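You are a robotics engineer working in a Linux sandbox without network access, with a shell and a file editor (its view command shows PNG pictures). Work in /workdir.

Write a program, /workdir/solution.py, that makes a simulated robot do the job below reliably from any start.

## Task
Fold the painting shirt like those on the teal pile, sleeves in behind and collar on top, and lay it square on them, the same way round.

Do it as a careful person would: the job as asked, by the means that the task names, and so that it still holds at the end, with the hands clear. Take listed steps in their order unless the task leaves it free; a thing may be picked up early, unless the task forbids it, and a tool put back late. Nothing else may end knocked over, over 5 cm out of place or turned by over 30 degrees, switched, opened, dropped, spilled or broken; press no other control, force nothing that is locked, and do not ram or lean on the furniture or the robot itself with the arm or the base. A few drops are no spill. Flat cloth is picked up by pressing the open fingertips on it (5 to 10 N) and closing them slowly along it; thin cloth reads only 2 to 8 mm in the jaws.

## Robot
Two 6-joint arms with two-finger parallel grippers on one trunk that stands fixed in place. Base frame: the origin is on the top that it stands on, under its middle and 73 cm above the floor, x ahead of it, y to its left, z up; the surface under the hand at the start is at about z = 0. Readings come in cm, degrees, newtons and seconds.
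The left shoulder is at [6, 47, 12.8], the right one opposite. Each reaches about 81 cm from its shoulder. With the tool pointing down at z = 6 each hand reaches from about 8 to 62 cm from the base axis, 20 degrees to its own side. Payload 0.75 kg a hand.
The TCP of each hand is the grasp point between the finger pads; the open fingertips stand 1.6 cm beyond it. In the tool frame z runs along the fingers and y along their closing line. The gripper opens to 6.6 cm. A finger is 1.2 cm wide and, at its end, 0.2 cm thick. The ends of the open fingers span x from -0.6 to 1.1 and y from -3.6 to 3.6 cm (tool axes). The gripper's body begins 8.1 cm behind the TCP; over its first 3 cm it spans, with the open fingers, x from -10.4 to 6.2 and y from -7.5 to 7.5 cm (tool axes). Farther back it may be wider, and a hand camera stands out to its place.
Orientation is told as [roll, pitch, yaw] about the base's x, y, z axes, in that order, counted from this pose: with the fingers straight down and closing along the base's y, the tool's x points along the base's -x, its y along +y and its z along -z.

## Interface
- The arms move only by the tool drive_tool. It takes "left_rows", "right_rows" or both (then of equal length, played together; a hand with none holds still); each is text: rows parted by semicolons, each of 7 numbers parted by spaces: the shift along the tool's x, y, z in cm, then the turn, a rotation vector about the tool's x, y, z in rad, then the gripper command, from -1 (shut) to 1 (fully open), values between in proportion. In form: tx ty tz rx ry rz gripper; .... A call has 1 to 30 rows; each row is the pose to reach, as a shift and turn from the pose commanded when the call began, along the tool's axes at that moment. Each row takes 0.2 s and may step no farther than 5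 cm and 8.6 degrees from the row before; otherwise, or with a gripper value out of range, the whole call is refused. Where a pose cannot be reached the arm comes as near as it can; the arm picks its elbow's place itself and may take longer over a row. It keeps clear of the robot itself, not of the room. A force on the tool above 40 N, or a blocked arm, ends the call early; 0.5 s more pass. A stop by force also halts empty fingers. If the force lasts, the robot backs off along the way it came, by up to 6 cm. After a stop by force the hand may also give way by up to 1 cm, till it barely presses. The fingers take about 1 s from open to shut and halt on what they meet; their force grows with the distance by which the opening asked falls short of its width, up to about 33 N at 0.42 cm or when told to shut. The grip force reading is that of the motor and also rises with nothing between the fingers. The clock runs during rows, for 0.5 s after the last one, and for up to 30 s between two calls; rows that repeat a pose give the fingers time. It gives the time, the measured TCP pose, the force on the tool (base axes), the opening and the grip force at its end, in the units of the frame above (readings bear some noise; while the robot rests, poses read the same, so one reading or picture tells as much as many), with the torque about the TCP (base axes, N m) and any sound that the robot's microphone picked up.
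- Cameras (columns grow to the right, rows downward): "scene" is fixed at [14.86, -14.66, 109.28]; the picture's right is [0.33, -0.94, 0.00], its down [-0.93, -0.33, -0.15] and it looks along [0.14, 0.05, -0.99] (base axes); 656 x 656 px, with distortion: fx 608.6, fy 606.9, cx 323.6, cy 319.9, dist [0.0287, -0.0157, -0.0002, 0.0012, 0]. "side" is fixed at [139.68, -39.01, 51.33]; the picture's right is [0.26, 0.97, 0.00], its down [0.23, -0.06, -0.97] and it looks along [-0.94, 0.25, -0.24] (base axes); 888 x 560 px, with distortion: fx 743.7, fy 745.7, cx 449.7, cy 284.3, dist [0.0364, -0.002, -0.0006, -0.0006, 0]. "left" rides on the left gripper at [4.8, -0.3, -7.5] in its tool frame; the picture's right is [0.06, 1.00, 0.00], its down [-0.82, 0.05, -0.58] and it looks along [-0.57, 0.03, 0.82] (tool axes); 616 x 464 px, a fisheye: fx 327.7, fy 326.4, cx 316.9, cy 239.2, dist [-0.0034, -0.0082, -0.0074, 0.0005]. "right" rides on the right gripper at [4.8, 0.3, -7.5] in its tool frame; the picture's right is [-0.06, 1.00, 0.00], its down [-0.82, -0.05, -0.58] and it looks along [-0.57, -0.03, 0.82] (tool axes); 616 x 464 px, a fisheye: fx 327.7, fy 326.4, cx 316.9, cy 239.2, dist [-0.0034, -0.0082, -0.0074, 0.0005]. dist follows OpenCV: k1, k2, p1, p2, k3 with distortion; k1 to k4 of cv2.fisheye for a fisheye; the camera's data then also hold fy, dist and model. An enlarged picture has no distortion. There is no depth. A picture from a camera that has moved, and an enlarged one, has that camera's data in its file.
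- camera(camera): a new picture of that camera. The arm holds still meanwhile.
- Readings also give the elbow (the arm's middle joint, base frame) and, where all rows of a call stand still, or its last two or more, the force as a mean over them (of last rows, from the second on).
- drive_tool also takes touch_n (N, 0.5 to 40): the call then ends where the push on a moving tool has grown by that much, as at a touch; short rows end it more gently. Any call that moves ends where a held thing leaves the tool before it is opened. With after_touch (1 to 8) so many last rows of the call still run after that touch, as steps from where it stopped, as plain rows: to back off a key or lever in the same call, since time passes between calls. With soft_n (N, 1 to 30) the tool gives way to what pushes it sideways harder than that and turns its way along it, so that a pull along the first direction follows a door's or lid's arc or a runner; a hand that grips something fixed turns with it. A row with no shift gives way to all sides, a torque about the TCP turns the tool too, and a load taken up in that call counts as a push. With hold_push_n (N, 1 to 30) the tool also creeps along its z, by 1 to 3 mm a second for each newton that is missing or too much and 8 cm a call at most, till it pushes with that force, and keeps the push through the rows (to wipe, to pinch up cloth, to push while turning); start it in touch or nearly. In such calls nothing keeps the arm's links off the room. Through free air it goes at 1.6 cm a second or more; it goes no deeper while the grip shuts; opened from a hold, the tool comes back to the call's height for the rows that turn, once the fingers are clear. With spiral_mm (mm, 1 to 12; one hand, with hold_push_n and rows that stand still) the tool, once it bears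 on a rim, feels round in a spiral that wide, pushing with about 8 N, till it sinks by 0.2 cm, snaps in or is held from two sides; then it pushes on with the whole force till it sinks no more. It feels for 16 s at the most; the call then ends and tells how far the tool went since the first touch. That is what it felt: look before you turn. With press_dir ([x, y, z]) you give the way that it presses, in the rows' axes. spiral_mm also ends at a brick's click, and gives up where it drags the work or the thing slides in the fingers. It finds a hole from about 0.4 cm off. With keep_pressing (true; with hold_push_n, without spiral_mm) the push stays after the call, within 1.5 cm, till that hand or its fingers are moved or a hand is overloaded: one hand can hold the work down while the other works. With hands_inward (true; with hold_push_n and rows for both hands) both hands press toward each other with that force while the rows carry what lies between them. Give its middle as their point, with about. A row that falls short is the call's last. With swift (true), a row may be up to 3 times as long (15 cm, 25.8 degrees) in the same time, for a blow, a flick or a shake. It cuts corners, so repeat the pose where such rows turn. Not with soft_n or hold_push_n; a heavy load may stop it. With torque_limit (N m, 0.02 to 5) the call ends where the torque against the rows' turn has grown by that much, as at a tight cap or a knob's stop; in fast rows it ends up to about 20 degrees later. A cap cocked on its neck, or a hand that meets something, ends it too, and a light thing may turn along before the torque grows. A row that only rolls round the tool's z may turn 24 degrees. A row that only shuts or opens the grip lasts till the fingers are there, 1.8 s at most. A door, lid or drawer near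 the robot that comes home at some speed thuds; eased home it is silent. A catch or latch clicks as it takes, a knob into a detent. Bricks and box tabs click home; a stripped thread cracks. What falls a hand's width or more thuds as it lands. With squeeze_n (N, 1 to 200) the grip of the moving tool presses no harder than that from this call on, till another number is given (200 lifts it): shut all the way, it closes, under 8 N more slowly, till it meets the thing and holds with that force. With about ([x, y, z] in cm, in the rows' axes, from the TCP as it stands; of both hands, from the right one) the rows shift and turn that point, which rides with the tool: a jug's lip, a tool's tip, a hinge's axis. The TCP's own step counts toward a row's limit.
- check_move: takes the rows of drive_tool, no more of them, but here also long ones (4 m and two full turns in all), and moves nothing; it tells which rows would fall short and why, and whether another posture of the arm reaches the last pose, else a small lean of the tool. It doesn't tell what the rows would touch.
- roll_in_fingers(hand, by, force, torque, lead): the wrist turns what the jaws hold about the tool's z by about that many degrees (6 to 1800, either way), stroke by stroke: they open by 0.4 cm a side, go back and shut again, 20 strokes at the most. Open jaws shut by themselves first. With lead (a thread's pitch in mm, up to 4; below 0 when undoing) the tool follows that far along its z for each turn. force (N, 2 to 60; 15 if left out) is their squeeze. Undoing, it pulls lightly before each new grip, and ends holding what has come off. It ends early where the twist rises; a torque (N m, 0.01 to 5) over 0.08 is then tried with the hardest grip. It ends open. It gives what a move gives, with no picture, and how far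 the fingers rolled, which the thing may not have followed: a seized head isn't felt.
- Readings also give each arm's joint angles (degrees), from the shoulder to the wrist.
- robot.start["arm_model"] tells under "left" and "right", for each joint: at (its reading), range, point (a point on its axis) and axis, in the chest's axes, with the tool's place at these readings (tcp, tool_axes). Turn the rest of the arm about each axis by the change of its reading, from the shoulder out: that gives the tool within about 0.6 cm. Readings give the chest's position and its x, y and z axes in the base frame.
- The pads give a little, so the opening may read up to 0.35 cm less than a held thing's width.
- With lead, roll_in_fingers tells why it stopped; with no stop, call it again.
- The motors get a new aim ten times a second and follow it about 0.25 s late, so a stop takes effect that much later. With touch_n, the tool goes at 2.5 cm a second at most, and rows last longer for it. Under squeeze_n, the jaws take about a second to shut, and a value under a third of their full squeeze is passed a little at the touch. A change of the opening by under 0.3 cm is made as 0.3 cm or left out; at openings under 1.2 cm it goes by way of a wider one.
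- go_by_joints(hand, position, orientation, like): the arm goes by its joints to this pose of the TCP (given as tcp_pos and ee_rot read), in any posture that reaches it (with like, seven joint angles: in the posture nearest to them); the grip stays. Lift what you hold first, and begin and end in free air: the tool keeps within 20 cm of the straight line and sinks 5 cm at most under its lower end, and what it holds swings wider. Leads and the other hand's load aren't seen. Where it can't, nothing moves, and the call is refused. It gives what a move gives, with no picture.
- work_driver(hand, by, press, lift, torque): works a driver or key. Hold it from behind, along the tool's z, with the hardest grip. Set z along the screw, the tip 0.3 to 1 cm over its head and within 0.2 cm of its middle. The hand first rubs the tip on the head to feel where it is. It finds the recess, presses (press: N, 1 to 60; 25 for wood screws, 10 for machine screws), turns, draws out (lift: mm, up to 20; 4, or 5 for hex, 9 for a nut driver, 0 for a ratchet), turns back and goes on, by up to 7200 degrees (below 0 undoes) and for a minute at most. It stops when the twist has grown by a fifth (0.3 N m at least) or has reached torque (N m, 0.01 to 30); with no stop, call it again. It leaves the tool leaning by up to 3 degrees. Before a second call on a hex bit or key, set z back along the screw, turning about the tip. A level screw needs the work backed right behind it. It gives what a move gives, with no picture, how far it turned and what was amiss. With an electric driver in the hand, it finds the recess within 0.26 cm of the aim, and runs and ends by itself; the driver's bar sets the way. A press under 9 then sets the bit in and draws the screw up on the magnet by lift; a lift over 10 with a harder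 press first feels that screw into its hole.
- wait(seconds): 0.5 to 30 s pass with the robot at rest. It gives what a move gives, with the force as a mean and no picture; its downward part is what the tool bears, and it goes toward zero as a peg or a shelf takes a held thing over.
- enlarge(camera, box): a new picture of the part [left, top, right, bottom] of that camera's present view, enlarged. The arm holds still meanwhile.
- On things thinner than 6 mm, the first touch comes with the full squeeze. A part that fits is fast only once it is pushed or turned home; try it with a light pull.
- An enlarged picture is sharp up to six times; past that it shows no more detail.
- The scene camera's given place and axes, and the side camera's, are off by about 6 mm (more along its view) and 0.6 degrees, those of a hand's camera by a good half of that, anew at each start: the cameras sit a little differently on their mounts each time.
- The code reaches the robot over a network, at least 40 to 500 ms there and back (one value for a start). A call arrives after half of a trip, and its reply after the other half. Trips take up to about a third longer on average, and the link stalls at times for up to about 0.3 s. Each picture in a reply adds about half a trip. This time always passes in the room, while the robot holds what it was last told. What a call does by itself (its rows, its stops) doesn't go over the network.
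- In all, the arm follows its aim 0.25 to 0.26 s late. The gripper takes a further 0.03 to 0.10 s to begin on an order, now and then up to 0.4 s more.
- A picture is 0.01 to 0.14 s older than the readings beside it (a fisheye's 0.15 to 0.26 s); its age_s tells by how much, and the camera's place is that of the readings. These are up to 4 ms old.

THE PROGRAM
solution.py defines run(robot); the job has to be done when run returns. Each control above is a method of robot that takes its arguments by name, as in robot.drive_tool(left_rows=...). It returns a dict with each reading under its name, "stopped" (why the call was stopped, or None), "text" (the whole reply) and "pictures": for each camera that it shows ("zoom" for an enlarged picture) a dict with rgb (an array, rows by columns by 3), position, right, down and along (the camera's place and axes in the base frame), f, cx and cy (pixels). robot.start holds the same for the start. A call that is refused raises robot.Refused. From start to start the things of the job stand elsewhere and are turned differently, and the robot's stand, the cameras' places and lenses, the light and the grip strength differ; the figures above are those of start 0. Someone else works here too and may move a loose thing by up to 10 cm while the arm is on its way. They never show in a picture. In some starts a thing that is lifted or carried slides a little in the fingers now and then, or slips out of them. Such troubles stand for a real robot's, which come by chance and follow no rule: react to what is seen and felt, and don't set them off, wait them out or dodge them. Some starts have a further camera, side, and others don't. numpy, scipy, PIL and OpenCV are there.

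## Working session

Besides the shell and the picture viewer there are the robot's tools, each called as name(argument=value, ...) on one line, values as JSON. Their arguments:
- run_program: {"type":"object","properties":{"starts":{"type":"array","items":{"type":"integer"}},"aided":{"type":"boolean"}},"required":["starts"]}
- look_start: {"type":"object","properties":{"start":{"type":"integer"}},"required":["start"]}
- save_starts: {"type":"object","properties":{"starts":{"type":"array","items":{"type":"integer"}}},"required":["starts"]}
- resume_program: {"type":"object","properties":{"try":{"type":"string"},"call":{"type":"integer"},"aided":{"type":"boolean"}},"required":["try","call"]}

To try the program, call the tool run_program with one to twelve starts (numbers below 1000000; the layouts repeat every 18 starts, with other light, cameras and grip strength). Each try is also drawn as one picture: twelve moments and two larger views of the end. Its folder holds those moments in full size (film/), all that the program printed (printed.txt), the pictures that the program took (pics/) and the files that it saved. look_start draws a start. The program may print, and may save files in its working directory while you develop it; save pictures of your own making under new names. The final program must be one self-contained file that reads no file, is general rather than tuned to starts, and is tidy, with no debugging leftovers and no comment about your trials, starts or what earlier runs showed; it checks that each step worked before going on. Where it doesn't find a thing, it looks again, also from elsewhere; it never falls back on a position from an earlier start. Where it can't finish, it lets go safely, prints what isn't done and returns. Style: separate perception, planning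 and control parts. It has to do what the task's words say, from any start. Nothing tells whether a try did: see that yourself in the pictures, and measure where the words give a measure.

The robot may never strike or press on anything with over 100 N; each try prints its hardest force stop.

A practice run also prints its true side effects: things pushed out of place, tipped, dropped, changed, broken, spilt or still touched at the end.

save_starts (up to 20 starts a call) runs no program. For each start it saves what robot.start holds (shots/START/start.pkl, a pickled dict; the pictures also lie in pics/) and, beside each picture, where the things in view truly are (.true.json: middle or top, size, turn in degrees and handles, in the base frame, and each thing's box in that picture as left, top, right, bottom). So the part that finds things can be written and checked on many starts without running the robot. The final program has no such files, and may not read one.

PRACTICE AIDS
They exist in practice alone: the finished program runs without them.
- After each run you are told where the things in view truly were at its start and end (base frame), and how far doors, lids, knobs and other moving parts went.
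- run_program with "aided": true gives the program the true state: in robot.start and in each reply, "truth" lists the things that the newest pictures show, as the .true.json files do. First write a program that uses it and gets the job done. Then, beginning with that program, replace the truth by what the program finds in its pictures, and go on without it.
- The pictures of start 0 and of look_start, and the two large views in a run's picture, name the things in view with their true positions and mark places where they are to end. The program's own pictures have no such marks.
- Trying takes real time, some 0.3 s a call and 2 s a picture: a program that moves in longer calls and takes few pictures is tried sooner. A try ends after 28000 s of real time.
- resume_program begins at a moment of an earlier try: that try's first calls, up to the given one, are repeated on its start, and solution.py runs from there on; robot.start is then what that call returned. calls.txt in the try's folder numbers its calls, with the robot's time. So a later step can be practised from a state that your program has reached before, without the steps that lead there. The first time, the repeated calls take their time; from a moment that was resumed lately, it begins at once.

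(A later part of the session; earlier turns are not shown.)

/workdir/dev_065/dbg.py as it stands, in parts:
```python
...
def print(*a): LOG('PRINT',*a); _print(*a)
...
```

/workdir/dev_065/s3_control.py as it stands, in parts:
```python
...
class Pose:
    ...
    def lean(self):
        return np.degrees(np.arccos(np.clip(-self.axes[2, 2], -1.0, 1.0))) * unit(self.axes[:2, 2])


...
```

```bash
cd /workdir && cat dev/s2_see.py | sed -n 1,330p
```

```text
# ---------------------------------------------------------------------------
# Perception: pictures and top views
# ---------------------------------------------------------------------------

CELL = 0.25
MAST_FOOT = 5.4
CORNER = np.array([-8.0, -50.0])
GRID = CORNER + CELL * np.stack(np.meshgrid(np.arange(296), np.arange(496), indexing="ij"), axis=-1)


def lifted(points, z):
    points = np.asarray(points, float)
    return np.concatenate([points, np.full(points.shape[:-1] + (1,), z)], axis=-1)


def project(camera, points):
    """The column and row at which each point shows; far outside the picture if it doesn't."""
    offset = np.asarray(points, float) - camera["position"]
    x, y, z = (offset @ np.asarray(camera[axis], float) for axis in ("right", "down", "along"))
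    k = camera.get("dist")
    if camera.get("model") == "fisheye":
        radius = np.hypot(x, y) + 1e-9
        angle = np.arctan2(radius, z)
        scale = angle * np.polyval([k[3], k[2], k[1], k[0], 1.0], angle ** 2) / radius
        u, v, shown = x * scale, y * scale, angle < 1.0
    else:
        u, v = x / np.maximum(z, 1.0), y / np.maximum(z, 1.0)
        square = u * u + v * v
        shown = (z > 1.0) & (square < 2.0)
        if k is not None:
            scale = np.polyval([k[4], k[1], k[0], 1.0], square)
            u, v = (u * scale + 2 * k[2] * u * v + k[3] * (square + 2 * u * u),
                    v * scale + 2 * k[3] * u * v + k[2] * (square + 2 * v * v))
    pixels = np.stack([camera["f"] * u + camera["cx"], camera.get("fy", camera["f"]) * v + camera["cy"]], axis=-1)
    return np.where(shown[..., None], pixels, -1e4)


def in_picture(camera, pixels, margin=2.0):
    """Which pixels lie in the picture and, for a hand's camera, beside or between its open fingers."""
    rows, columns = camera["rgb"].shape[:2]
    shown = np.all((pixels > margin) & (pixels < np.array([columns, rows]) - 1.0 - margin), axis=-1)
    if camera.get("model") == "fisheye":
        aside, below = np.abs(pixels[..., 0] - camera["cx"]), pixels[..., 1] - camera["cy"]
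        shown &= (below + margin < np.clip(0.4 * aside - 104.0, -74.0, -15.0)) | (aside + margin < 58.0 + 0.16 * below)
    return shown


def at_pixels(image, pixels):
    return ndimage.map_coordinates(image, [pixels[..., 1], pixels[..., 0]], order=1, mode="nearest")


def adjusted(camera, error):
    """The camera shifted by error[:3] and turned by error[3:] (degrees)."""
    turn = turn_matrix(np.radians(error[3:]))
    return {**camera, "position": np.asarray(camera["position"], float) + error[:3],
            **{axis: turn @ np.asarray(camera[axis], float) for axis in ("right", "down", "along")}}


def colours(camera):
    """How much greener, bluer and brighter than the wooden top each pixel is, as logarithms."""
    logs = np.log(cv2.GaussianBlur(np.asarray(camera["rgb"], np.float32), (0, 0), 0.8) + 2.0)
    pixels = project(camera, lifted(GRID[40:220:2, 20:420:2], 0.0))
    columns, rows = pixels[in_picture(camera, pixels)].astype(int).T
    table = logs[rows, columns] if len(rows) > 200 else logs.reshape(-1, 3)
    wood = table[(table[:, 0] > table[:, 2] + 0.2) & (table[:, 1] > table[:, 2] + 0.05)]
    logs = logs - np.median(wood if len(wood) > 50 else table, axis=0)
    return logs[..., 1] - logs[..., 0], logs[..., 2] - logs[..., 0], logs.mean(axis=-1)


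def disc(radius):
    size = 2 * int(round(radius / CELL)) + 1
    return cv2.getStructuringElement(cv2.MORPH_ELLIPSE, (size, size))


def grown(mask, by):
    """The mask with its edge moved out by so many cm, or in if by is negative."""
    operation = cv2.dilate if by > 0 else cv2.erode
    return operation(mask.astype(np.uint8), disc(abs(by))) > 0


def signed_distance(mask):
    """The distance to the mask's edge in cells, negative inside."""
    return np.where(mask, 0.5 - ndimage.distance_transform_edt(mask), ndimage.distance_transform_edt(~mask) - 0.5)


def sample(field, points):
    cells = (np.asarray(points, float) - CORNER) / CELL
    return ndimage.map_coordinates(np.asarray(field, np.float32), np.moveaxis(cells, -1, 0), order=1, mode="nearest")


def outline(mask, smoothing=0.3):
    """The mask's edge as evenly spaced points, counterclockwise."""
    contours, _ = cv2.findContours(mask.astype(np.uint8), cv2.RETR_EXTERNAL, cv2.CHAIN_APPROX_NONE)
    points = CORNER + CELL * max(contours, key=len)[:, 0, ::-1]
    points = ndimage.gaussian_filter1d(points, smoothing / CELL, axis=0, mode="wrap")
    following = np.roll(points, -1, axis=0)
    if np.sum(points[:, 0] * following[:, 1] - points[:, 1] * following[:, 0]) < 0:
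        points = points[::-1]
    points = np.vstack([points, points[:1]])
    walked = np.concatenate([[0.0], np.cumsum(np.linalg.norm(np.diff(points, axis=0), axis=1))])
    return np.column_stack([np.interp(np.arange(0.0, walked[-1], CELL), walked, points[:, k]) for k in (0, 1)])


@dataclass
class TopView:
    """The table as seen from straight above, true to scale at one height."""
    cloth: np.ndarray
    seen: np.ndarray
    petals: np.ndarray
    shade: np.ndarray

    @classmethod
    def of(cls, camera, z):
        pixels = project(camera, lifted(GRID, z))
        shown = in_picture(camera, pixels)
        green, blue, bright = (at_pixels(channel, pixels) for channel in colours(camera))
        purple = grown(grown(shown & (green < -0.2) & (blue > 0.1) & (bright > -1.6), -0.25), 0.25)
        white = shown & (green < 0.32) & (blue > 0.3) & (bright > -0.1) & grown(purple, 3.5)
        flower = purple | white
        cloth = (shown & (green > 0.32) & (blue > 0.4)) | flower
        cloth |= grown(grown(cloth, 0.5), -0.5) & grown(flower, 1.0)
        holes, count = ndimage.label(~cloth)
        cloth |= (np.bincount(holes.ravel()) * CELL ** 2 < 12.0)[holes]
        robot = grown(grown(~cloth & (bright < -0.55) & (blue > 0.08), -0.5), 0.75)
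        return cls(cloth, shown & (cloth | ~robot), purple.astype(float) - white, bright)

    def filled_in(self, other):
        gaps = ~grown(self.seen, -0.5) & other.seen
        return TopView(*(np.where(gaps, getattr(other, name), getattr(self, name))
                         for name in ("cloth", "seen", "petals", "shade")))

    def shirt(self, pile=None):
        """The largest stretch of cloth that isn't the pile, or None."""
        cloth = self.cloth if pile is None else self.cloth & (outside(pile, PILE_HALF, GRID) > 2.2)
        pieces, count = ndimage.label(grown(grown(cloth, -0.25), 0.25))
        areas = np.bincount(pieces.ravel(), minlength=2)[1:] * CELL ** 2
        return pieces == 1 + np.argmax(areas) if areas.max() > 60.0 else None

    def cut_off(self, mask):
        """The points at which the mask runs out of sight."""
        return GRID[mask & grown(~self.seen & (np.linalg.norm(GRID, axis=-1) > 9.0), 0.5)]


def matched(camera, view, z):
    """The hand camera turned so that it shows the cloth's edge where the view has it."""
    edge = GRID[view.cloth & ~grown(view.cloth, -0.25) & grown(view.seen, -1.0)]
    points = lifted(edge, z)
    points = points[in_picture(camera, project(camera, points), 12.0)]
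    if len(points) < 60:
        return camera
    green, blue, _ = colours(camera)
    distance = signed_distance(ndimage.binary_fill_holes((green > 0.32) & (blue > 0.4)))

    def misfit(error):
        off = at_pixels(distance, project(adjusted(camera, error), points)) / 3.0 + 0.3
        return np.concatenate([np.arcsinh(off) / np.sqrt(1.0 + np.abs(off) / 4.0) * np.sqrt(60.0 / len(points)),
                               error[:3] / 0.4, error[3:] / 2.5])

    guesses = [np.array([0.0, 0.0, 0.0, x, y, 0.0]) for x, y in ((0, 0), (3, 3), (3, -3), (-3, 3), (-3, -3))]
    fits = [optimize.least_squares(misfit, guess, max_nfev=30,
                                   jac=lambda error: optimize.approx_fprime(error, misfit, 0.05))
            for guess in guesses]
    return adjusted(camera, min(fits, key=lambda fit: fit.cost).x)


def edge_shift(camera, mask, around, z, reach=3.5):
    """By how much the cloth under the fingers, as the hand's camera shows it, lies off the mask."""
    steps = CELL * np.arange(-28, 29)
    near = np.stack(np.meshgrid(steps, steps, indexing="ij"), axis=-1)
    pixels = project(camera, lifted(around + near, z))
    green, blue, bright = (at_pixels(channel, pixels) for channel in colours(camera))
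    table = (np.abs(green) < 0.16) & (blue < 0.25) & (bright > -0.8)
    shown = (((green > 0.32) & (blue > 0.4)).astype(float) - table) * in_picture(camera, pixels)
    shown *= np.exp(-np.sum(near ** 2, axis=-1) / 40.0) * CELL ** 2
    steps = CELL * np.arange(-28 - int(reach / CELL), 29 + int(reach / CELL))
    wide = np.stack(np.meshgrid(steps, steps, indexing="ij"), axis=-1)
    known = np.tanh(-CELL * sample(signed_distance(mask), around + wide) / 0.3)
    score = cv2.matchTemplate(known.astype(np.float32), shown.astype(np.float32), cv2.TM_CCORR)
    shifts = -wide[28:-28, 28:-28]
    best = np.argmax(score - 0.3 * np.sum(shifts ** 2, axis=-1))
    return shifts.reshape(-1, 2)[best]


def mounting_error(camera):
    """How the scene camera truly sits, as far as the grey, round foot of the mast at the origin tells."""
    steps = np.arange(-4.0, 4.01, 0.1)
    middles = np.stack(np.meshgrid(steps, steps), axis=-1).reshape(-1, 1, 2)
    rim, grey = direction(np.arange(-100.0, 101.0, 5.0)).T, np.clip(colours(camera)[1], 0.0, 0.4)
    inner, outer = (project(camera, lifted(middles + (MAST_FOOT + off) * rim, 0.5)) for off in (-0.3, 0.3))
    contrast = np.mean((at_pixels(grey, inner) - at_pixels(grey, outer)) * in_picture(camera, outer), axis=1)
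    if contrast.max() < 0.12:
        return np.zeros(6)
    pixel = project(camera, at_height(middles[np.argmax(contrast), 0], 0.5))

    def misfit(error):
        return np.append(project(adjusted(camera, error), [0.0, 0.0, 0.5]) - pixel, error / [0.5, 0.5, 0.8, 0.5, 0.5, 0.5])

    return optimize.least_squares(misfit, np.zeros(6)).x


# ---------------------------------------------------------------------------
# Perception: the pile and the shirt
# ---------------------------------------------------------------------------

PILE_HALF = np.array([11.45, 9.45])
PILE_TOP = 4.2
STACK_TOP = 6.2
PILE_FLOWER = 6.1
FLOWER_MARGIN = 6.2

# Half the outline of the open shirt: down from the collar's tips, and out from its middle line.
HALF_SHIRT = np.array([(1.3, 0.0), (1.2, 2.3), (0.75, 4.3), (0.0, 5.3), (0.7, 5.9), (3.3, 13.9), (5.0, 18.0),
                       (10.5, 24.7), (18.9, 18.9), (16.8, 15.9), (42.9, 15.5)])
WHOLE_SHIRT = np.vstack([HALF_SHIRT[::-1], HALF_SHIRT[1:] * [1, -1]])
CUFF, HEM = HALF_SHIRT[7], HALF_SHIRT[-1]
FOLD_LINE = 9.2
MOST_TUCKED = 9.5
NEAREST_EDGE = 46.5


def outside(place, half, points):
    """How far points lie outside a rectangle with the given half sizes."""
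    return np.linalg.norm(np.maximum(np.abs(place.local(points)) - half, 0.0), axis=-1)


def find_flowers(view):
    """Each flower print as (clearness, place), best first; the heading is only known up to quarter turns."""
    x, y = np.meshgrid(*[CELL * np.arange(-22, 23)] * 2, indexing="ij")
    ring = (np.hypot(x, y) > 1.5) & (np.hypot(x, y) < 4.8)
    wave = ring * np.exp(4j * np.arctan2(y, x)) / ring.sum()
    response = cv2.filter2D(view.petals, -1, wave.real) + 1j * cv2.filter2D(view.petals, -1, wave.imag)
    clearness = np.abs(response)
    flowers = []
    for cell in np.argwhere((clearness > 0.12) & (clearness == ndimage.maximum_filter(clearness, 33))):
        peak = (np.linalg.norm(GRID - GRID[tuple(cell)], axis=-1) < 1.5) * np.maximum(
            clearness - 0.8 * clearness[tuple(cell)], 0.0)
        middle = np.tensordot(peak, GRID, 2) / peak.sum()
        flowers.append((clearness[tuple(cell)], Place(middle, np.degrees(np.angle(response[tuple(cell)])) / 4)))
    return sorted(flowers, key=lambda flower: -flower[0])


def find_stack(view, near=None):
    """The middle and heading of a folded shirt with its flower up, if given within reach of near; or None."""
    inner = np.array([(x, y) for x in np.linspace(-10, 10, 11) for y in np.linspace(-8, 8, 9)])
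    best, best_score = None, 0.85
    for clearness, flower in find_flowers(view):
        for quarter in range(4):
            heading = wrapped(flower.heading + 90.0 * quarter)
            place = Place(flower.origin - PILE_FLOWER * direction(heading), heading)
            if near is not None and (place.differs(near)[0] > 16.0 or place.differs(near)[1] > 45.0):
                continue
            seen = sample(view.seen, place.points(inner))
            score = (sample(view.cloth, place.points(inner)) @ seen) / max(seen.sum(), 30.0) + 0.3 * clearness
            if score > best_score:
                best, best_score = place, score
    return best


def whole_flower(view, place):
    return sample(view.seen, place.points([(PILE_FLOWER + x, y) for x in (-3, 3) for y in (-3, 3)])).min() > 0.5


def pile_moved(view, pile):
    """Whether the view shows bare table where the pile was, or a stretch of cloth that is neither pile nor shirt."""
    footprint = (outside(pile, PILE_HALF - 3.0, GRID) == 0.0) & view.seen
    shirt = view.shirt(pile)
    stray = view.cloth & (outside(pile, PILE_HALF, GRID) > 3.5) & (True if shirt is None else ~grown(shirt, 1.0))
    return area(footprint & ~view.cloth) > 15.0 or area(grown(stray, -0.5)) > 20.0


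def resampled(line, distances):
    walked = np.concatenate([[0.0], np.cumsum(np.linalg.norm(np.diff(line, axis=0), axis=1))])
    return np.column_stack([np.interp(distances, walked, line[:, k]) for k in (0, 1)])


@dataclass
class Neckline:
    """The collar on the cloth's outline; the place's heading points from it into the shirt."""
    place: Place
    misfit: float
    edge: np.ndarray

    def shoulder(self, side, along):
        """The point so far along the edge from the collar's middle, and the way out of the cloth there."""
        root = self.place.points(resampled(HALF_SHIRT, [8.0])[0] * [1, side])
        index = np.argmin(np.linalg.norm(self.edge - root, axis=1)) - int(round(side * (along - 8.0) / CELL))
        before, point, after = (self.edge[(index + step) % len(self.edge)] for step in (-7, 0, 7))
        return point, direction(bearing(after - before) - 90.0)

    def reach(self, side):
        """The farthest that the outline is still where the open shirt's shoulder is, and runs as that does."""
        for along in np.arange(17.0, 8.0, -0.5):
            point, out = self.shoulder(side, along)
            drop = side * wrapped(bearing(resampled(HALF_SHIRT, [along])[0] * [1, side]) - bearing(self.place.local(point)))
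            if drop < 14.0 and abs(wrapped(bearing(out) - self.place.heading - 160.0 * side)) < 33.0:
                return along
        return 8.0


def find_neckline(mask, span=9.5):
    edge = outline(mask)
    steps = np.arange(-int(span / CELL), int(span / CELL) + 1)
    pieces = edge[(np.arange(len(edge))[:, None] + steps) % len(edge)] @ [1.0, 1j]
    best = None
    for stretch in (0.92, 1.0, 1.08):
        for depth in (1.0, 1.6):
            half = HALF_SHIRT[:7].copy()
            half[:3, 0] *= depth
            model = resampled(half * stretch, np.abs(steps) * CELL) * np.column_stack([np.ones(len(steps)), -np.sign(steps)])
            model = ndimage.gaussian_filter1d(model, 0.3 / CELL, axis=0, mode="nearest") @ [1.0, 1j]
            weight = np.where(np.abs(steps) * CELL < 7.0, 1.0, 0.4)
            weight /= weight.sum()
            centred, middle = model - model @ weight, pieces @ weight
            turn = (pieces - middle[:, None]) @ (weight * np.conj(centred))
            turn /= np.abs(turn)
            misfit = np.sqrt(np.abs(pieces - middle[:, None] - turn[:, None] * centred) ** 2 @ weight)
            k = int(np.argmin(misfit))
            if best is None or misfit[k] < best.misfit:
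                origin = middle[k] - turn[k] * (model @ weight)
                best = Neckline(Place(np.array([origin.real, origin.imag]), np.degrees(np.angle(turn[k]))),
                                misfit[k], edge)
    return best


def clean_shoulder(view, neckline, side):
    """How far from the collar's middle the shoulder runs straight, with no fold lying on it."""
    shade = ndimage.gaussian_filter(view.shade, 0.25 / CELL)
    strip = np.array([(-inward, aside) for inward in np.arange(0.9, 3.3, 0.25) for aside in np.arange(-1.0, 1.1, 0.25)])
```

```bash
cd /workdir && cat dev/s2_see.py | sed -n 330,640p
```

```text
    strip = np.array([(-inward, aside) for inward in np.arange(0.9, 3.3, 0.25) for aside in np.arange(-1.0, 1.1, 0.25)])
    _, first = neckline.shoulder(side, 8.5)
    for along in np.arange(8.0, 17.1, 0.5):
        point, out = neckline.shoulder(side, along + 0.5)
        creased = np.ptp(sample(shade, Place(point, bearing(out)).points(strip))) > 0.45
        if creased or out @ first < np.cos(np.radians(24.0)):
            return along - 0.5
    return 17.0


def outer_tips(mask, way):
    """The points that stick out of the cloth as (point, way out), first those far from its middle and that way."""
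    edge, middle = outline(mask, 0.5), GRID[mask].mean(axis=0)
    reach = np.linalg.norm(edge - middle, axis=1)
    peaks = np.flatnonzero(reach == ndimage.maximum_filter1d(reach, int(5.0 / CELL), mode="wrap"))
    peaks = sorted(peaks, key=lambda k: -reach[k] - (edge[k] - middle) @ way)
    return [(edge[k], unit(edge[k] - middle)) for k in peaks]


def edge_along(mask, start, way, limit=40.0):
    """How far from start the cloth ends in the given direction."""
    steps = np.arange(0.0, limit, 0.1)
    inside = np.flatnonzero(sample(mask, start + np.outer(steps, way)) > 0.4)
    return steps[inside[-1]] if len(inside) else 0.0


def polygon_mask(points):
    cells = np.round(16 * (np.asarray(points) - CORNER) / CELL).astype(np.int32)[:, ::-1]
    return cv2.fillPoly(np.zeros(GRID.shape[:2], np.uint8), [np.ascontiguousarray(cells)], 1, shift=4) > 0


def area(mask):
    return mask.sum() * CELL ** 2


@dataclass
class Spread:
    """A shirt lying lengthwise; the place's origin is between the collar's tips and its heading toward the hem."""
    place: Place
    mask: np.ndarray

    def side(self, side, ahead):
        """How far out from the middle line the cloth reaches."""
        return edge_along(self.mask, self.place.point(ahead), direction(self.place.heading + 90.0 * side), 30.0)

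    def top(self, left):
        return 12.0 - edge_along(self.mask, self.place.point(12.0, left), direction(self.place.heading + 180.0), 18.0)

    def hem(self, left):
        return 25.0 + edge_along(self.mask, self.place.point(25.0, left), direction(self.place.heading), 25.0)

    def length(self):
        return np.median([self.hem(left) for left in range(-6, 7)])

    def cuff(self, side, within=24.0):
        """The sleeve's upper outer corner, in the shirt's own axes and no farther from the collar than within."""
        edge = self.place.local(outline(self.mask))
        return edge[np.argmax(edge @ [-0.2, side] - 100.0 * (edge[:, 0] > within))]

    def tucked(self, side):
        """How much of the sleeve's length doesn't show."""
        return CUFF[1] - side * self.cuff(side)[1]


def fit_shirt(view, mask, headings, folded=(), expected=None):
    """Where the shirt's outline, without the sides that are folded in, fits the mask best.

    Its middle is sought near that of the mask or, if much of the shirt is hidden, near the expected place.
    """
    distance, visible = CELL * signed_distance(mask), grown(view.seen, -1.0)
    model = resampled(np.vstack([WHOLE_SHIRT, WHOLE_SHIRT[:1]]), np.arange(0.0, 172.0, 1.0))
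    for side in folded:
        model = model[side * model[:, 1] < FOLD_LINE - 2.0]
    weight = np.where(np.abs(model[:, 1]) > 16.5, 0.2, np.where(model[:, 0] > 42.0, 0.4, 1.0))
    own_middle = np.array([21.0, -3.6 * sum(folded)])
    middle, leeway = (GRID[mask].mean(axis=0), 5.0) if expected is None else (expected.points(own_middle), 2.0)

    def misfit(guess):
        place = Place(guess[:2], guess[2])
        points = place.points(model)
        return np.append(weight * sample(distance, points) * (0.2 + 0.8 * sample(visible, points)),
                         np.maximum(np.linalg.norm(place.points(own_middle) - middle) - leeway, 0.0) * np.ones(30))

    fits = [optimize.least_squares(misfit, [*Place(middle, heading).points(-own_middle), heading], loss="soft_l1",
                                   f_scale=0.5, x_scale=[1.0, 1.0, 3.0], max_nfev=30,
                                   jac=lambda guess: optimize.approx_fprime(guess, misfit, 0.1))
            for heading in headings]
    best = min(fits, key=lambda fit: fit.cost).x
    return Spread(Place(best[:2], wrapped(best[2])), mask)


def uncovered(view, spread):
    """The area of the open shirt's body that shows no cloth."""
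    ahead, out = np.moveaxis(spread.place.local(GRID), -1, 0)
    hem = max(np.median([spread.hem(left) for left in range(-12, 13, 2)]), HEM[0] - 3.5)
    body = grown(polygon_mask(spread.place.points(WHOLE_SHIRT)), -1.0) & (np.abs(out) < HEM[1]) & (ahead < hem - 1.0)
    return area(body & ~spread.mask & view.seen)


def find_spread(view, mask, neckline, laid):
    """The shirt, if it lies at full length, and whether it shows which end is the collar.

    laid tells that the collar has been set down toward the robot.
    """
    whole, shown = None, neckline.misfit < (0.28 if laid else 0.3)
    if area(mask) > 1000.0:
        whole = fit_shirt(view, mask, (-15.0, 15.0) if laid else np.arange(0.0, 360.0, 60.0))
        if area(mask & polygon_mask(whole.place.points(WHOLE_SHIRT))) < 0.85 * area(mask):
            whole = None
        elif uncovered(view, whole) < 72.0 or (shown and whole.place.differs(neckline.place)[0] < 4.0):
            return whole, True
    if shown:
        spread = Spread(neckline.place, mask)
    elif laid:
        spread = whole or fit_strip(Spread(Place(np.array([GRID[mask][:, 0].min(), GRID[mask][:, 1].mean()]), 0.0), mask))
    else:
        return None, False
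    return spread if spread.hem(0.0) > 33.0 and spread.top(0.0) < 4.0 else None, shown


def wrinkled(view, spread, first, last):
    """The area of the body, between these distances from the collar, on which light and shade show folds."""
    body = polygon_mask(spread.place.points([(first, -12.0), (first, 12.0), (last, 12.0), (last, -12.0)]))
    ridges = ndimage.gaussian_filter(view.shade, 0.35 / CELL) - ndimage.gaussian_filter(view.shade, 1.2 / CELL)
    return area(body & grown(spread.mask, -2.5) & (np.abs(ridges) > 0.05))


def open_faults(view, spread, leniency):
    """What keeps the shirt from lying open, as shares of what can be put up with; the cuffs may be tucked under."""
    return {"body": uncovered(view, spread) / 12.0,
            "sleeves": max(map(spread.tucked, (1, -1))) / MOST_TUCKED,
            "collar": max(wrinkled(view, spread, 4.0, 14.0) / 22.0 / leniency, spread.top(0.0) / 3.5),
            "wrinkles": wrinkled(view, spread, 14.0, 38.0) / 36.0 / leniency,
            "beyond": area(spread.mask & ~grown(polygon_mask(spread.place.points(WHOLE_SHIRT)), 1.5)) / 30.0}


def side_fold_faults(spread, side):
    rows = np.arange(5.0, 40.0, 1.0)
    edge = np.array([spread.side(side, row) for row in rows])
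    slope, middle = np.polyfit(rows - 22.0, edge, 1)
    return {"off the line": abs(middle - FOLD_LINE) / 2.0, "askew": max(slope / 3.3, -slope / 4.5) * 42.0,
            "uneven": np.abs(edge - middle - slope * (rows - 22.0)).max() / 1.8}


def fit_strip(spread):
    """The shirt with its sides folded in, placed by its long edges and its collar."""
    rows = np.arange(6.0, 38.0, 1.0)
    middles = [(spread.side(1, row) - spread.side(-1, row)) / 2 for row in rows]
    slope, offset = np.polyfit(rows, middles, 1)
    strip = Spread(Place(spread.place.point(0.0, offset), spread.place.heading + np.degrees(np.arctan(slope))),
                   spread.mask)
    tips = np.mean([min(strip.top(side * out) for out in np.arange(3.0, 8.0, 0.25)) for side in (1, -1)])
    return Spread(Place(strip.place.point(tips), strip.place.heading), spread.mask)


def strip_faults(strip):
    sides = np.array([[strip.side(side, row) for row in np.arange(4.0, 40.0, 1.0)] for side in (1, -1)])
    width = np.median(sides.sum(axis=0))
    return {"width": abs(width + 0.4 - 2 * PILE_HALF[1]) / 2.2,
            "bulge": (sides.max() - width / 2) / 1.8,
            "dent": (width / 2 - sides.min()) / 3.0,
            "length": max(strip.length() - HEM[0], min(HEM[0], NEAREST_EDGE - strip.place.origin[0]) - strip.length()) / 3.0}


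@dataclass
class Box:
    """A rectangle that cloth fills, and by how much the outline departs from it."""
    place: Place
    half: np.ndarray
    sticking_out: float
    hollow: float


def fit_box(mask, guess):
    """The box, turned by about guess, that the mask fills; its rear end may be ragged."""
    edge, fits = outline(mask), []
    for heading in guess + np.arange(-20.0, 20.1, 1.0):
        local = Place(np.zeros(2), heading).local(edge)
        low, high = np.percentile(local, [[3, 12], [88, 88]], axis=0)[:, [0, 1], [0, 1]]
        beyond = np.max(np.maximum(low - local, local - high), axis=1)
        fits.append((np.mean(np.minimum(np.abs(beyond), 1.5)), heading, low, high, beyond))
    _, heading, low, high, beyond = min(fits, key=lambda fit: fit[0])
    place = Place(Place(np.zeros(2), heading).points((low + high) / 2), wrapped(heading))
    return Box(place, (high - low) / 2 + 0.1, beyond.max(), -beyond.min())


@dataclass
class Packet:
    """The folded shirt; the place's origin is its middle and its heading points to the fold."""
    place: Place
    half: np.ndarray
    flower: Place
    faults: dict

    def moved_to(self, flower):
        """The same packet with its flower there, and turned by less than an eighth."""
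        flower = Place(flower.origin, self.flower.heading + wrapped(flower.heading - self.flower.heading, 90.0))
        return Packet(self.place.moved_like(self.flower, flower), self.half, flower, self.faults)

    @property
    def margin(self):
        """How far its flower is from the fold."""
        return self.half[0] - self.place.local(self.flower.origin)[0]


def ridged(view, mask, box):
    """The area on top of a folded shirt, apart from its flower and collar, on which the shading shows ridges."""
    ahead, aside = np.moveaxis(box.place.local(GRID), -1, 0)
    ahead += box.half[0]
    plain = (grown(mask, -1.25) & ~grown(grown(view.petals != 0, 2.0), -1.25) & (ahead > 3.0)
             & (np.hypot(ahead / 8.5, aside / 6.8) > 1.0))
    fine, coarse = (ndimage.gaussian_filter(view.shade * plain, width / CELL)
                    / np.maximum(ndimage.gaussian_filter(1.0 * plain, width / CELL), 1e-3) for width in (0.3, 1.5))
    return area(plain & (np.abs(fine - coarse) > 0.08))


def flower_on(view, mask):
    """The clearest flower on the cloth as (clearness, place), or None."""
    return next((found for found in find_flowers(view) if sample(mask, [found[1].origin])[0] > 0.5), None)


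def fit_packet(view, mask):
    """The folded shirt with its faults, as shares of what can be put up with; None if its flower isn't on top."""
    found = flower_on(view, mask)
    if found is None:
        return None
    clearness, flower = found
    quarters = np.round((bearing(flower.origin - GRID[mask].mean(axis=0)) - flower.heading) / 90)
    box = fit_box(mask, flower.heading + 90.0 * quarters)
    ahead, aside = box.place.local(outline(mask)).T
    tips = np.mean([ahead[side * aside > 2.0].min(initial=0.0) for side in (1, -1)])
    half = np.array([(box.half[0] - tips) / 2, box.half[1]])
    place = Place(box.place.point(box.half[0] - half[0]), box.place.heading)
    return Packet(place, half, flower, {
        "length": abs(half[0] + 0.35 - PILE_HALF[0]) / 1.2, "width": abs(half[1] - PILE_HALF[1]) / 1.2,
        "sticking out": box.sticking_out / 1.5, "hollow": box.hollow / 3.5,
        "fold": abs(half[0] - place.local(flower.origin)[0] - FLOWER_MARGIN) / 2.2,
        "off the middle": abs(place.local(flower.origin)[1]) / 2.0,
        "ridges": ridged(view, mask, box) / 32.0, "creased flower": 0.28 / clearness})


def footprint(mask, eye, top):
    """The ground that an upright thing covers, from a mask that is true to scale at its top but takes in its sides."""
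    return mask & (sample(mask, eye[:2] + (GRID - eye[:2]) * (1.0 - (top - 0.5) / eye[2])) > 0.5)


def stack_place(mask, heading):
    """Where the pile is under the shirt; collar tips and rounded edges put the box around both a little off it."""
    box = fit_box(mask, heading).place
    return Place(box.point(0.55, -0.5), box.heading)


def followed(packet, view, pile):
    """The packet where its flower now is: that one trails the pile's own, if it doesn't hide it."""
    flowers = [flower for _, flower in find_flowers(view) if outside(pile, PILE_HALF, flower.origin) < 25.0]
    return packet.moved_to(min(flowers, key=lambda flower: pile.local(flower.origin)[0])) if flowers else None


def flower_miss(view, expected):
    """The way from the flower that lies near the expected point to this point; none if there is no such flower."""
    misses = (expected - flower.origin for _, flower in find_flowers(view))
    return next((miss for miss in misses if np.linalg.norm(miss) < 3.5), np.zeros(2))


def stack_faults(view, mask, packet):
    """What is amiss with the pile and the packet on it, seen as one."""
    stack = fit_packet(view, mask)
    if stack is None:
        return {"no flower on top": np.inf}
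    return {"short of the fold": (stack.margin - packet.margin) / 2.2,
            **{name: stack.faults[name] / 1.4 for name in ("length", "width", "sticking out", "ridges", "creased flower")}}


@dataclass
class Sprawl:
    """What can be told of a shirt that has yet to be opened out; spread, neckline and packet may be None."""
    mask: np.ndarray
    spread: Spread
    neckline: Neckline
    reaches: dict
    face_up: bool
    faults: dict
    packet: Packet = None
    sure: bool = True

    @property
    def lengthwise(self):
        """Whether it lies at full length before the robot, collar first."""
        place = self.spread and self.spread.place
        return place is not None and abs(place.heading) < 25.0 and place.origin[0] < 18.0 and abs(place.origin[1]) < 14.0


def survey(view, mask, laid, collar, leniency):
    """What the view tells; collar is None or where that has just been set down."""
    neckline, flower = find_neckline(mask), flower_on(view, mask)
    if collar is not None and (neckline.misfit > 0.3 or neckline.place.differs(collar)[0] > 6.0):
        neckline = Neckline(collar, 0.0, neckline.edge)
    (spread, sure), face_up = find_spread(view, mask, neckline, laid), flower is not None and flower[0] > 0.22
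    if spread is not None:
        if neckline.misfit > 0.28 or neckline.place.differs(spread.place)[0] > 6.0:
            neckline = Neckline(spread.place, 0.0, neckline.edge)
        return Sprawl(mask, spread, neckline, {side: neckline.reach(side) for side in (1, -1)}, face_up,
                      open_faults(view, spread, leniency), sure=sure)
    packet = fit_packet(view, mask) if face_up and area(mask) < 500.0 else None
    if packet is not None and packet.faults["hollow"] < 1.3 and packet.faults["width"] < 2.0:
        neckline = Neckline(Place(packet.place.point(-packet.half[0]), packet.place.heading), 0.0, neckline.edge)
        return Sprawl(mask, None, neckline, {1: 8.5, -1: 8.5}, face_up, {}, packet)
    if neckline.misfit > 0.3:
        return Sprawl(mask, None, None, {}, face_up, {})
    return Sprawl(mask, None, neckline, {side: clean_shoulder(view, neckline, side) for side in (1, -1)}, face_up, {})
```

```bash
cd /workdir && cat > dev/t34.py <<'E'
import sys,glob,re,json,numpy as np
for run in sys.argv[1:]:
  for d in sorted(glob.glob('runs/%s_start*'%run)):
    L=open(d+'/log.txt').read().splitlines()
    idx=[i for i,l in enumerate(L) if l.startswith('==')]+[len(L)]
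    for a,b in zip(idx,idx[1:]):
        if not L[a].startswith(('== lay_out','== turn_round')): continue
        seg=L[a:b]; P={}
        for x in seg:
            m=re.match(r'  pinched ([lr])(\[.*?\]) want(\[.*?\]) lean(\[.*?\])',x)
            if m and m[1] not in P: P[m[1]]=[np.array(json.loads(m[k])) for k in (2,3,4)]
        bad=[x.split('o')[-1][:0]+('OTHER' if 'other arm' in x else 'STOP') for x in seg if 'other arm' in x or re.search(r'force|block',x)]
        if len(P)<2: print(d[5:],'no pinch',bad, [x[:150] for x in seg if x.startswith('PRINT')]); continue
        def body(p):
            an=np.radians(np.linalg.norm(p[2])); return p[1]-11*np.sin(an)*p[2]/max(np.linalg.norm(p[2]),1e-6)
        v=P['l'][1]-P['r'][1]
        dist=np.linalg.norm(v); ang=np.degrees(np.arctan2(v[1],v[0]))-90; bd=np.linalg.norm(body(P['l'])-body(P['r']))
        if bd<23 or bad or abs(ang)>40: print(d[5:],'apart %.1f ang %.0f bodies %.1f'%(dist,ang,bd),P['l'][1],P['l'][2],P['r'][1],P['r'][2],bad)
E
python3 dev/t34.py 058 059 060 061 062 063 064 065 | cut -c1-200
```

```text
058_start14 apart 15.8 ang -3 bodies 22.9 [36.6 10.1] [  6. -27.] [35.9 -5.7] [10. 11.] []
058_start16 apart 13.1 ang 3 bodies 22.4 [23.8  9.2] [-10. -26.] [24.4 -3.9] [-10.  24.] []
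058_start16 apart 14.6 ang 0 bodies 20.5 [8.8 4.6] [-22. -17.] [  8.9 -10. ] [-18.  15.] []
058_start16 apart 15.3 ang 86 bodies 16.1 [21.5 -2. ] [ 4. -2.] [36.8 -3.1] [ 0. -0.] []
058_start18 apart 15.0 ang -11 bodies 19.1 [37.6  9.7] [ 12. -13.] [34.8 -5. ] [12.  9.] []
058_start21 apart 15.2 ang 2 bodies 22.3 [33.3 11. ] [  8. -25.] [33.7 -4.2] [14. 13.] []
058_start22 apart 15.7 ang 7 bodies 22.8 [30.5 11.3] [  8. -21.] [32.4 -4.3] [12. 17.] []
058_start23 apart 15.3 ang 4 bodies 22.1 [37.6  6.3] [ 10. -23.] [38.8 -9. ] [10. 13.] []
062_start39 apart 17.0 ang -1 bodies 22.7 [33.7 11.7] [  6. -21.] [33.3 -5.3] [8. 9.] []
062_start43 apart 15.4 ang -15 bodies 22.5 [41.1  6. ] [  0. -27.] [37.  -8.8] [14.  9.] []
062_start43 apart 14.7 ang 57 bodies 18.4 [ 23.7 -10.1] [  6. -12.] [ 36.  -18.2] [-8.  2.] []
062_start43 apart 10.5 ang 1 bodies 15.7 [10.5  3.6] [-18. -20.] [10.7 -6.9] [-20.   8.] []
062_start43 apart 13.4 ang 73 bodies 15.4 [23.7 -2.5] [10. -4.] [36.5 -6.3] [0. 0.] ['OTHER', 'OTHER', 'OTHER', 'OTHER', 'OTHER', 'OTHER', 'OTHER']
062_start43 apart 12.9 ang -33 bodies 20.0 [43.8  3.3] [ 14. -26.] [36.7 -7.5] [16. 16.] []
062_start43 no pinch [] ["PRINT Spreading anew: the left hand can't reach [7.8 2.7 0. ]"]
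062_start43 apart 15.3 ang 81 bodies 15.3 [24.8 -0.1] [0. 0.] [39.9 -2.6] [0. 0.] []
063_start50 apart 15.4 ang -8 bodies 22.6 [37.6  8.7] [  4. -29.] [35.5 -6.6] [12.  9.] []
063_start53 apart 15.2 ang 4 bodies 22.7 [32.5 10.9] [  8. -23.] [33.5 -4.3] [16. 17.] []
063_start55 apart 11.7 ang -8 bodies 16.4 [35.   1.7] [ 10. -26.] [33.4 -9.9] [0. 0.] []
063_start56 apart 15.4 ang 20 bodies 22.8 [24.1  5.4] [ 14. -19.] [29.4 -9.1] [10. 21.] []
063_start58 apart 12.4 ang -10 bodies 20.2 [35.1  3.4] [ 12. -24.] [32.9 -8.8] [16. 18.] []
063_start59 apart 12.0 ang -1 bodies 20.2 [33.1  3.1] [ 12. -26.] [32.9 -8.9] [16. 18.] []
063_start59 apart 14.7 ang 5 bodies 21.6 [7.1 6.9] [-24. -21.] [ 8.5 -7.7] [-20.  17.] []
063_start61 apart 15.4 ang -15 bodies 22.7 [40.6  5.5] [  0. -27.] [36.6 -9.4] [16.  9.] []
064_start65 apart 15.7 ang 1 bodies 22.8 [32.  11.4] [  6. -23.] [32.4 -4.3] [14. 15.] []
064_start74 apart 15.8 ang 20 bodies 22.8 [23.9  5.4] [ 12. -17.] [29.3 -9.4] [ 8. 21.] []
064_start76 apart 15.5 ang 4 bodies 22.3 [30.8 10.7] [  8. -21.] [31.9 -4.8] [12. 15.] []
064_start78 apart 16.4 ang 17 bodies 20.5 [44.1  9.7] [12. -5.] [48.9 -6. ] [10. 17.] []
064_start78 no pinch [] ["PRINT Spreading anew: the left hand can't reach [ 8.1 -0.4  0. ]"]
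064_start78 apart 18.9 ang 73 bodies 23.1 [22.1  0.6] [ 8. -9.] [40.2 -5. ] [-10.   5.] []
064_start78 apart 22.7 ang -20 bodies 22.9 [19.1  5.8] [ -6. -12.] [ 11.2 -15.5] [-16.  -8.] []
064_start78 apart 12.0 ang 3 bodies 22.8 [ 13.4 -13.7] [-18. -46.] [ 14.  -25.7] [-16.  16.] []
065_start79 apart 15.4 ang -14 bodies 22.1 [40.3  5.9] [  0. -27.] [36.6 -9.1] [12.  7.] []
065_start82 apart 12.6 ang 1 bodies 22.2 [34.5  4.9] [ 18. -26.] [34.7 -7.7] [10. 26.] []
065_start83 apart 15.5 ang 5 bodies 22.9 [32. 11.] [  8. -25.] [33.3 -4.4] [14. 15.] []
065_start85 apart 7.9 ang 7 bodies 11.6 [11.9  5.5] [-16. -10.] [12.9 -2.3] [-12.  10.] ['OTHER', 'OTHER', 'OTHER']
065_start85 apart 15.0 ang -23 bodies 19.7 [35.1 -0.5] [ 12. -17.] [ 29.2 -14.3] [14.  9.] []
065_start85 no pinch [] ['PRINT EXC KeyboardInterrupt()']
065_start89 apart 15.5 ang 2 bodies 22.2 [32.9 11.2] [  8. -27.] [33.4 -4.3] [8. 9.] []
```

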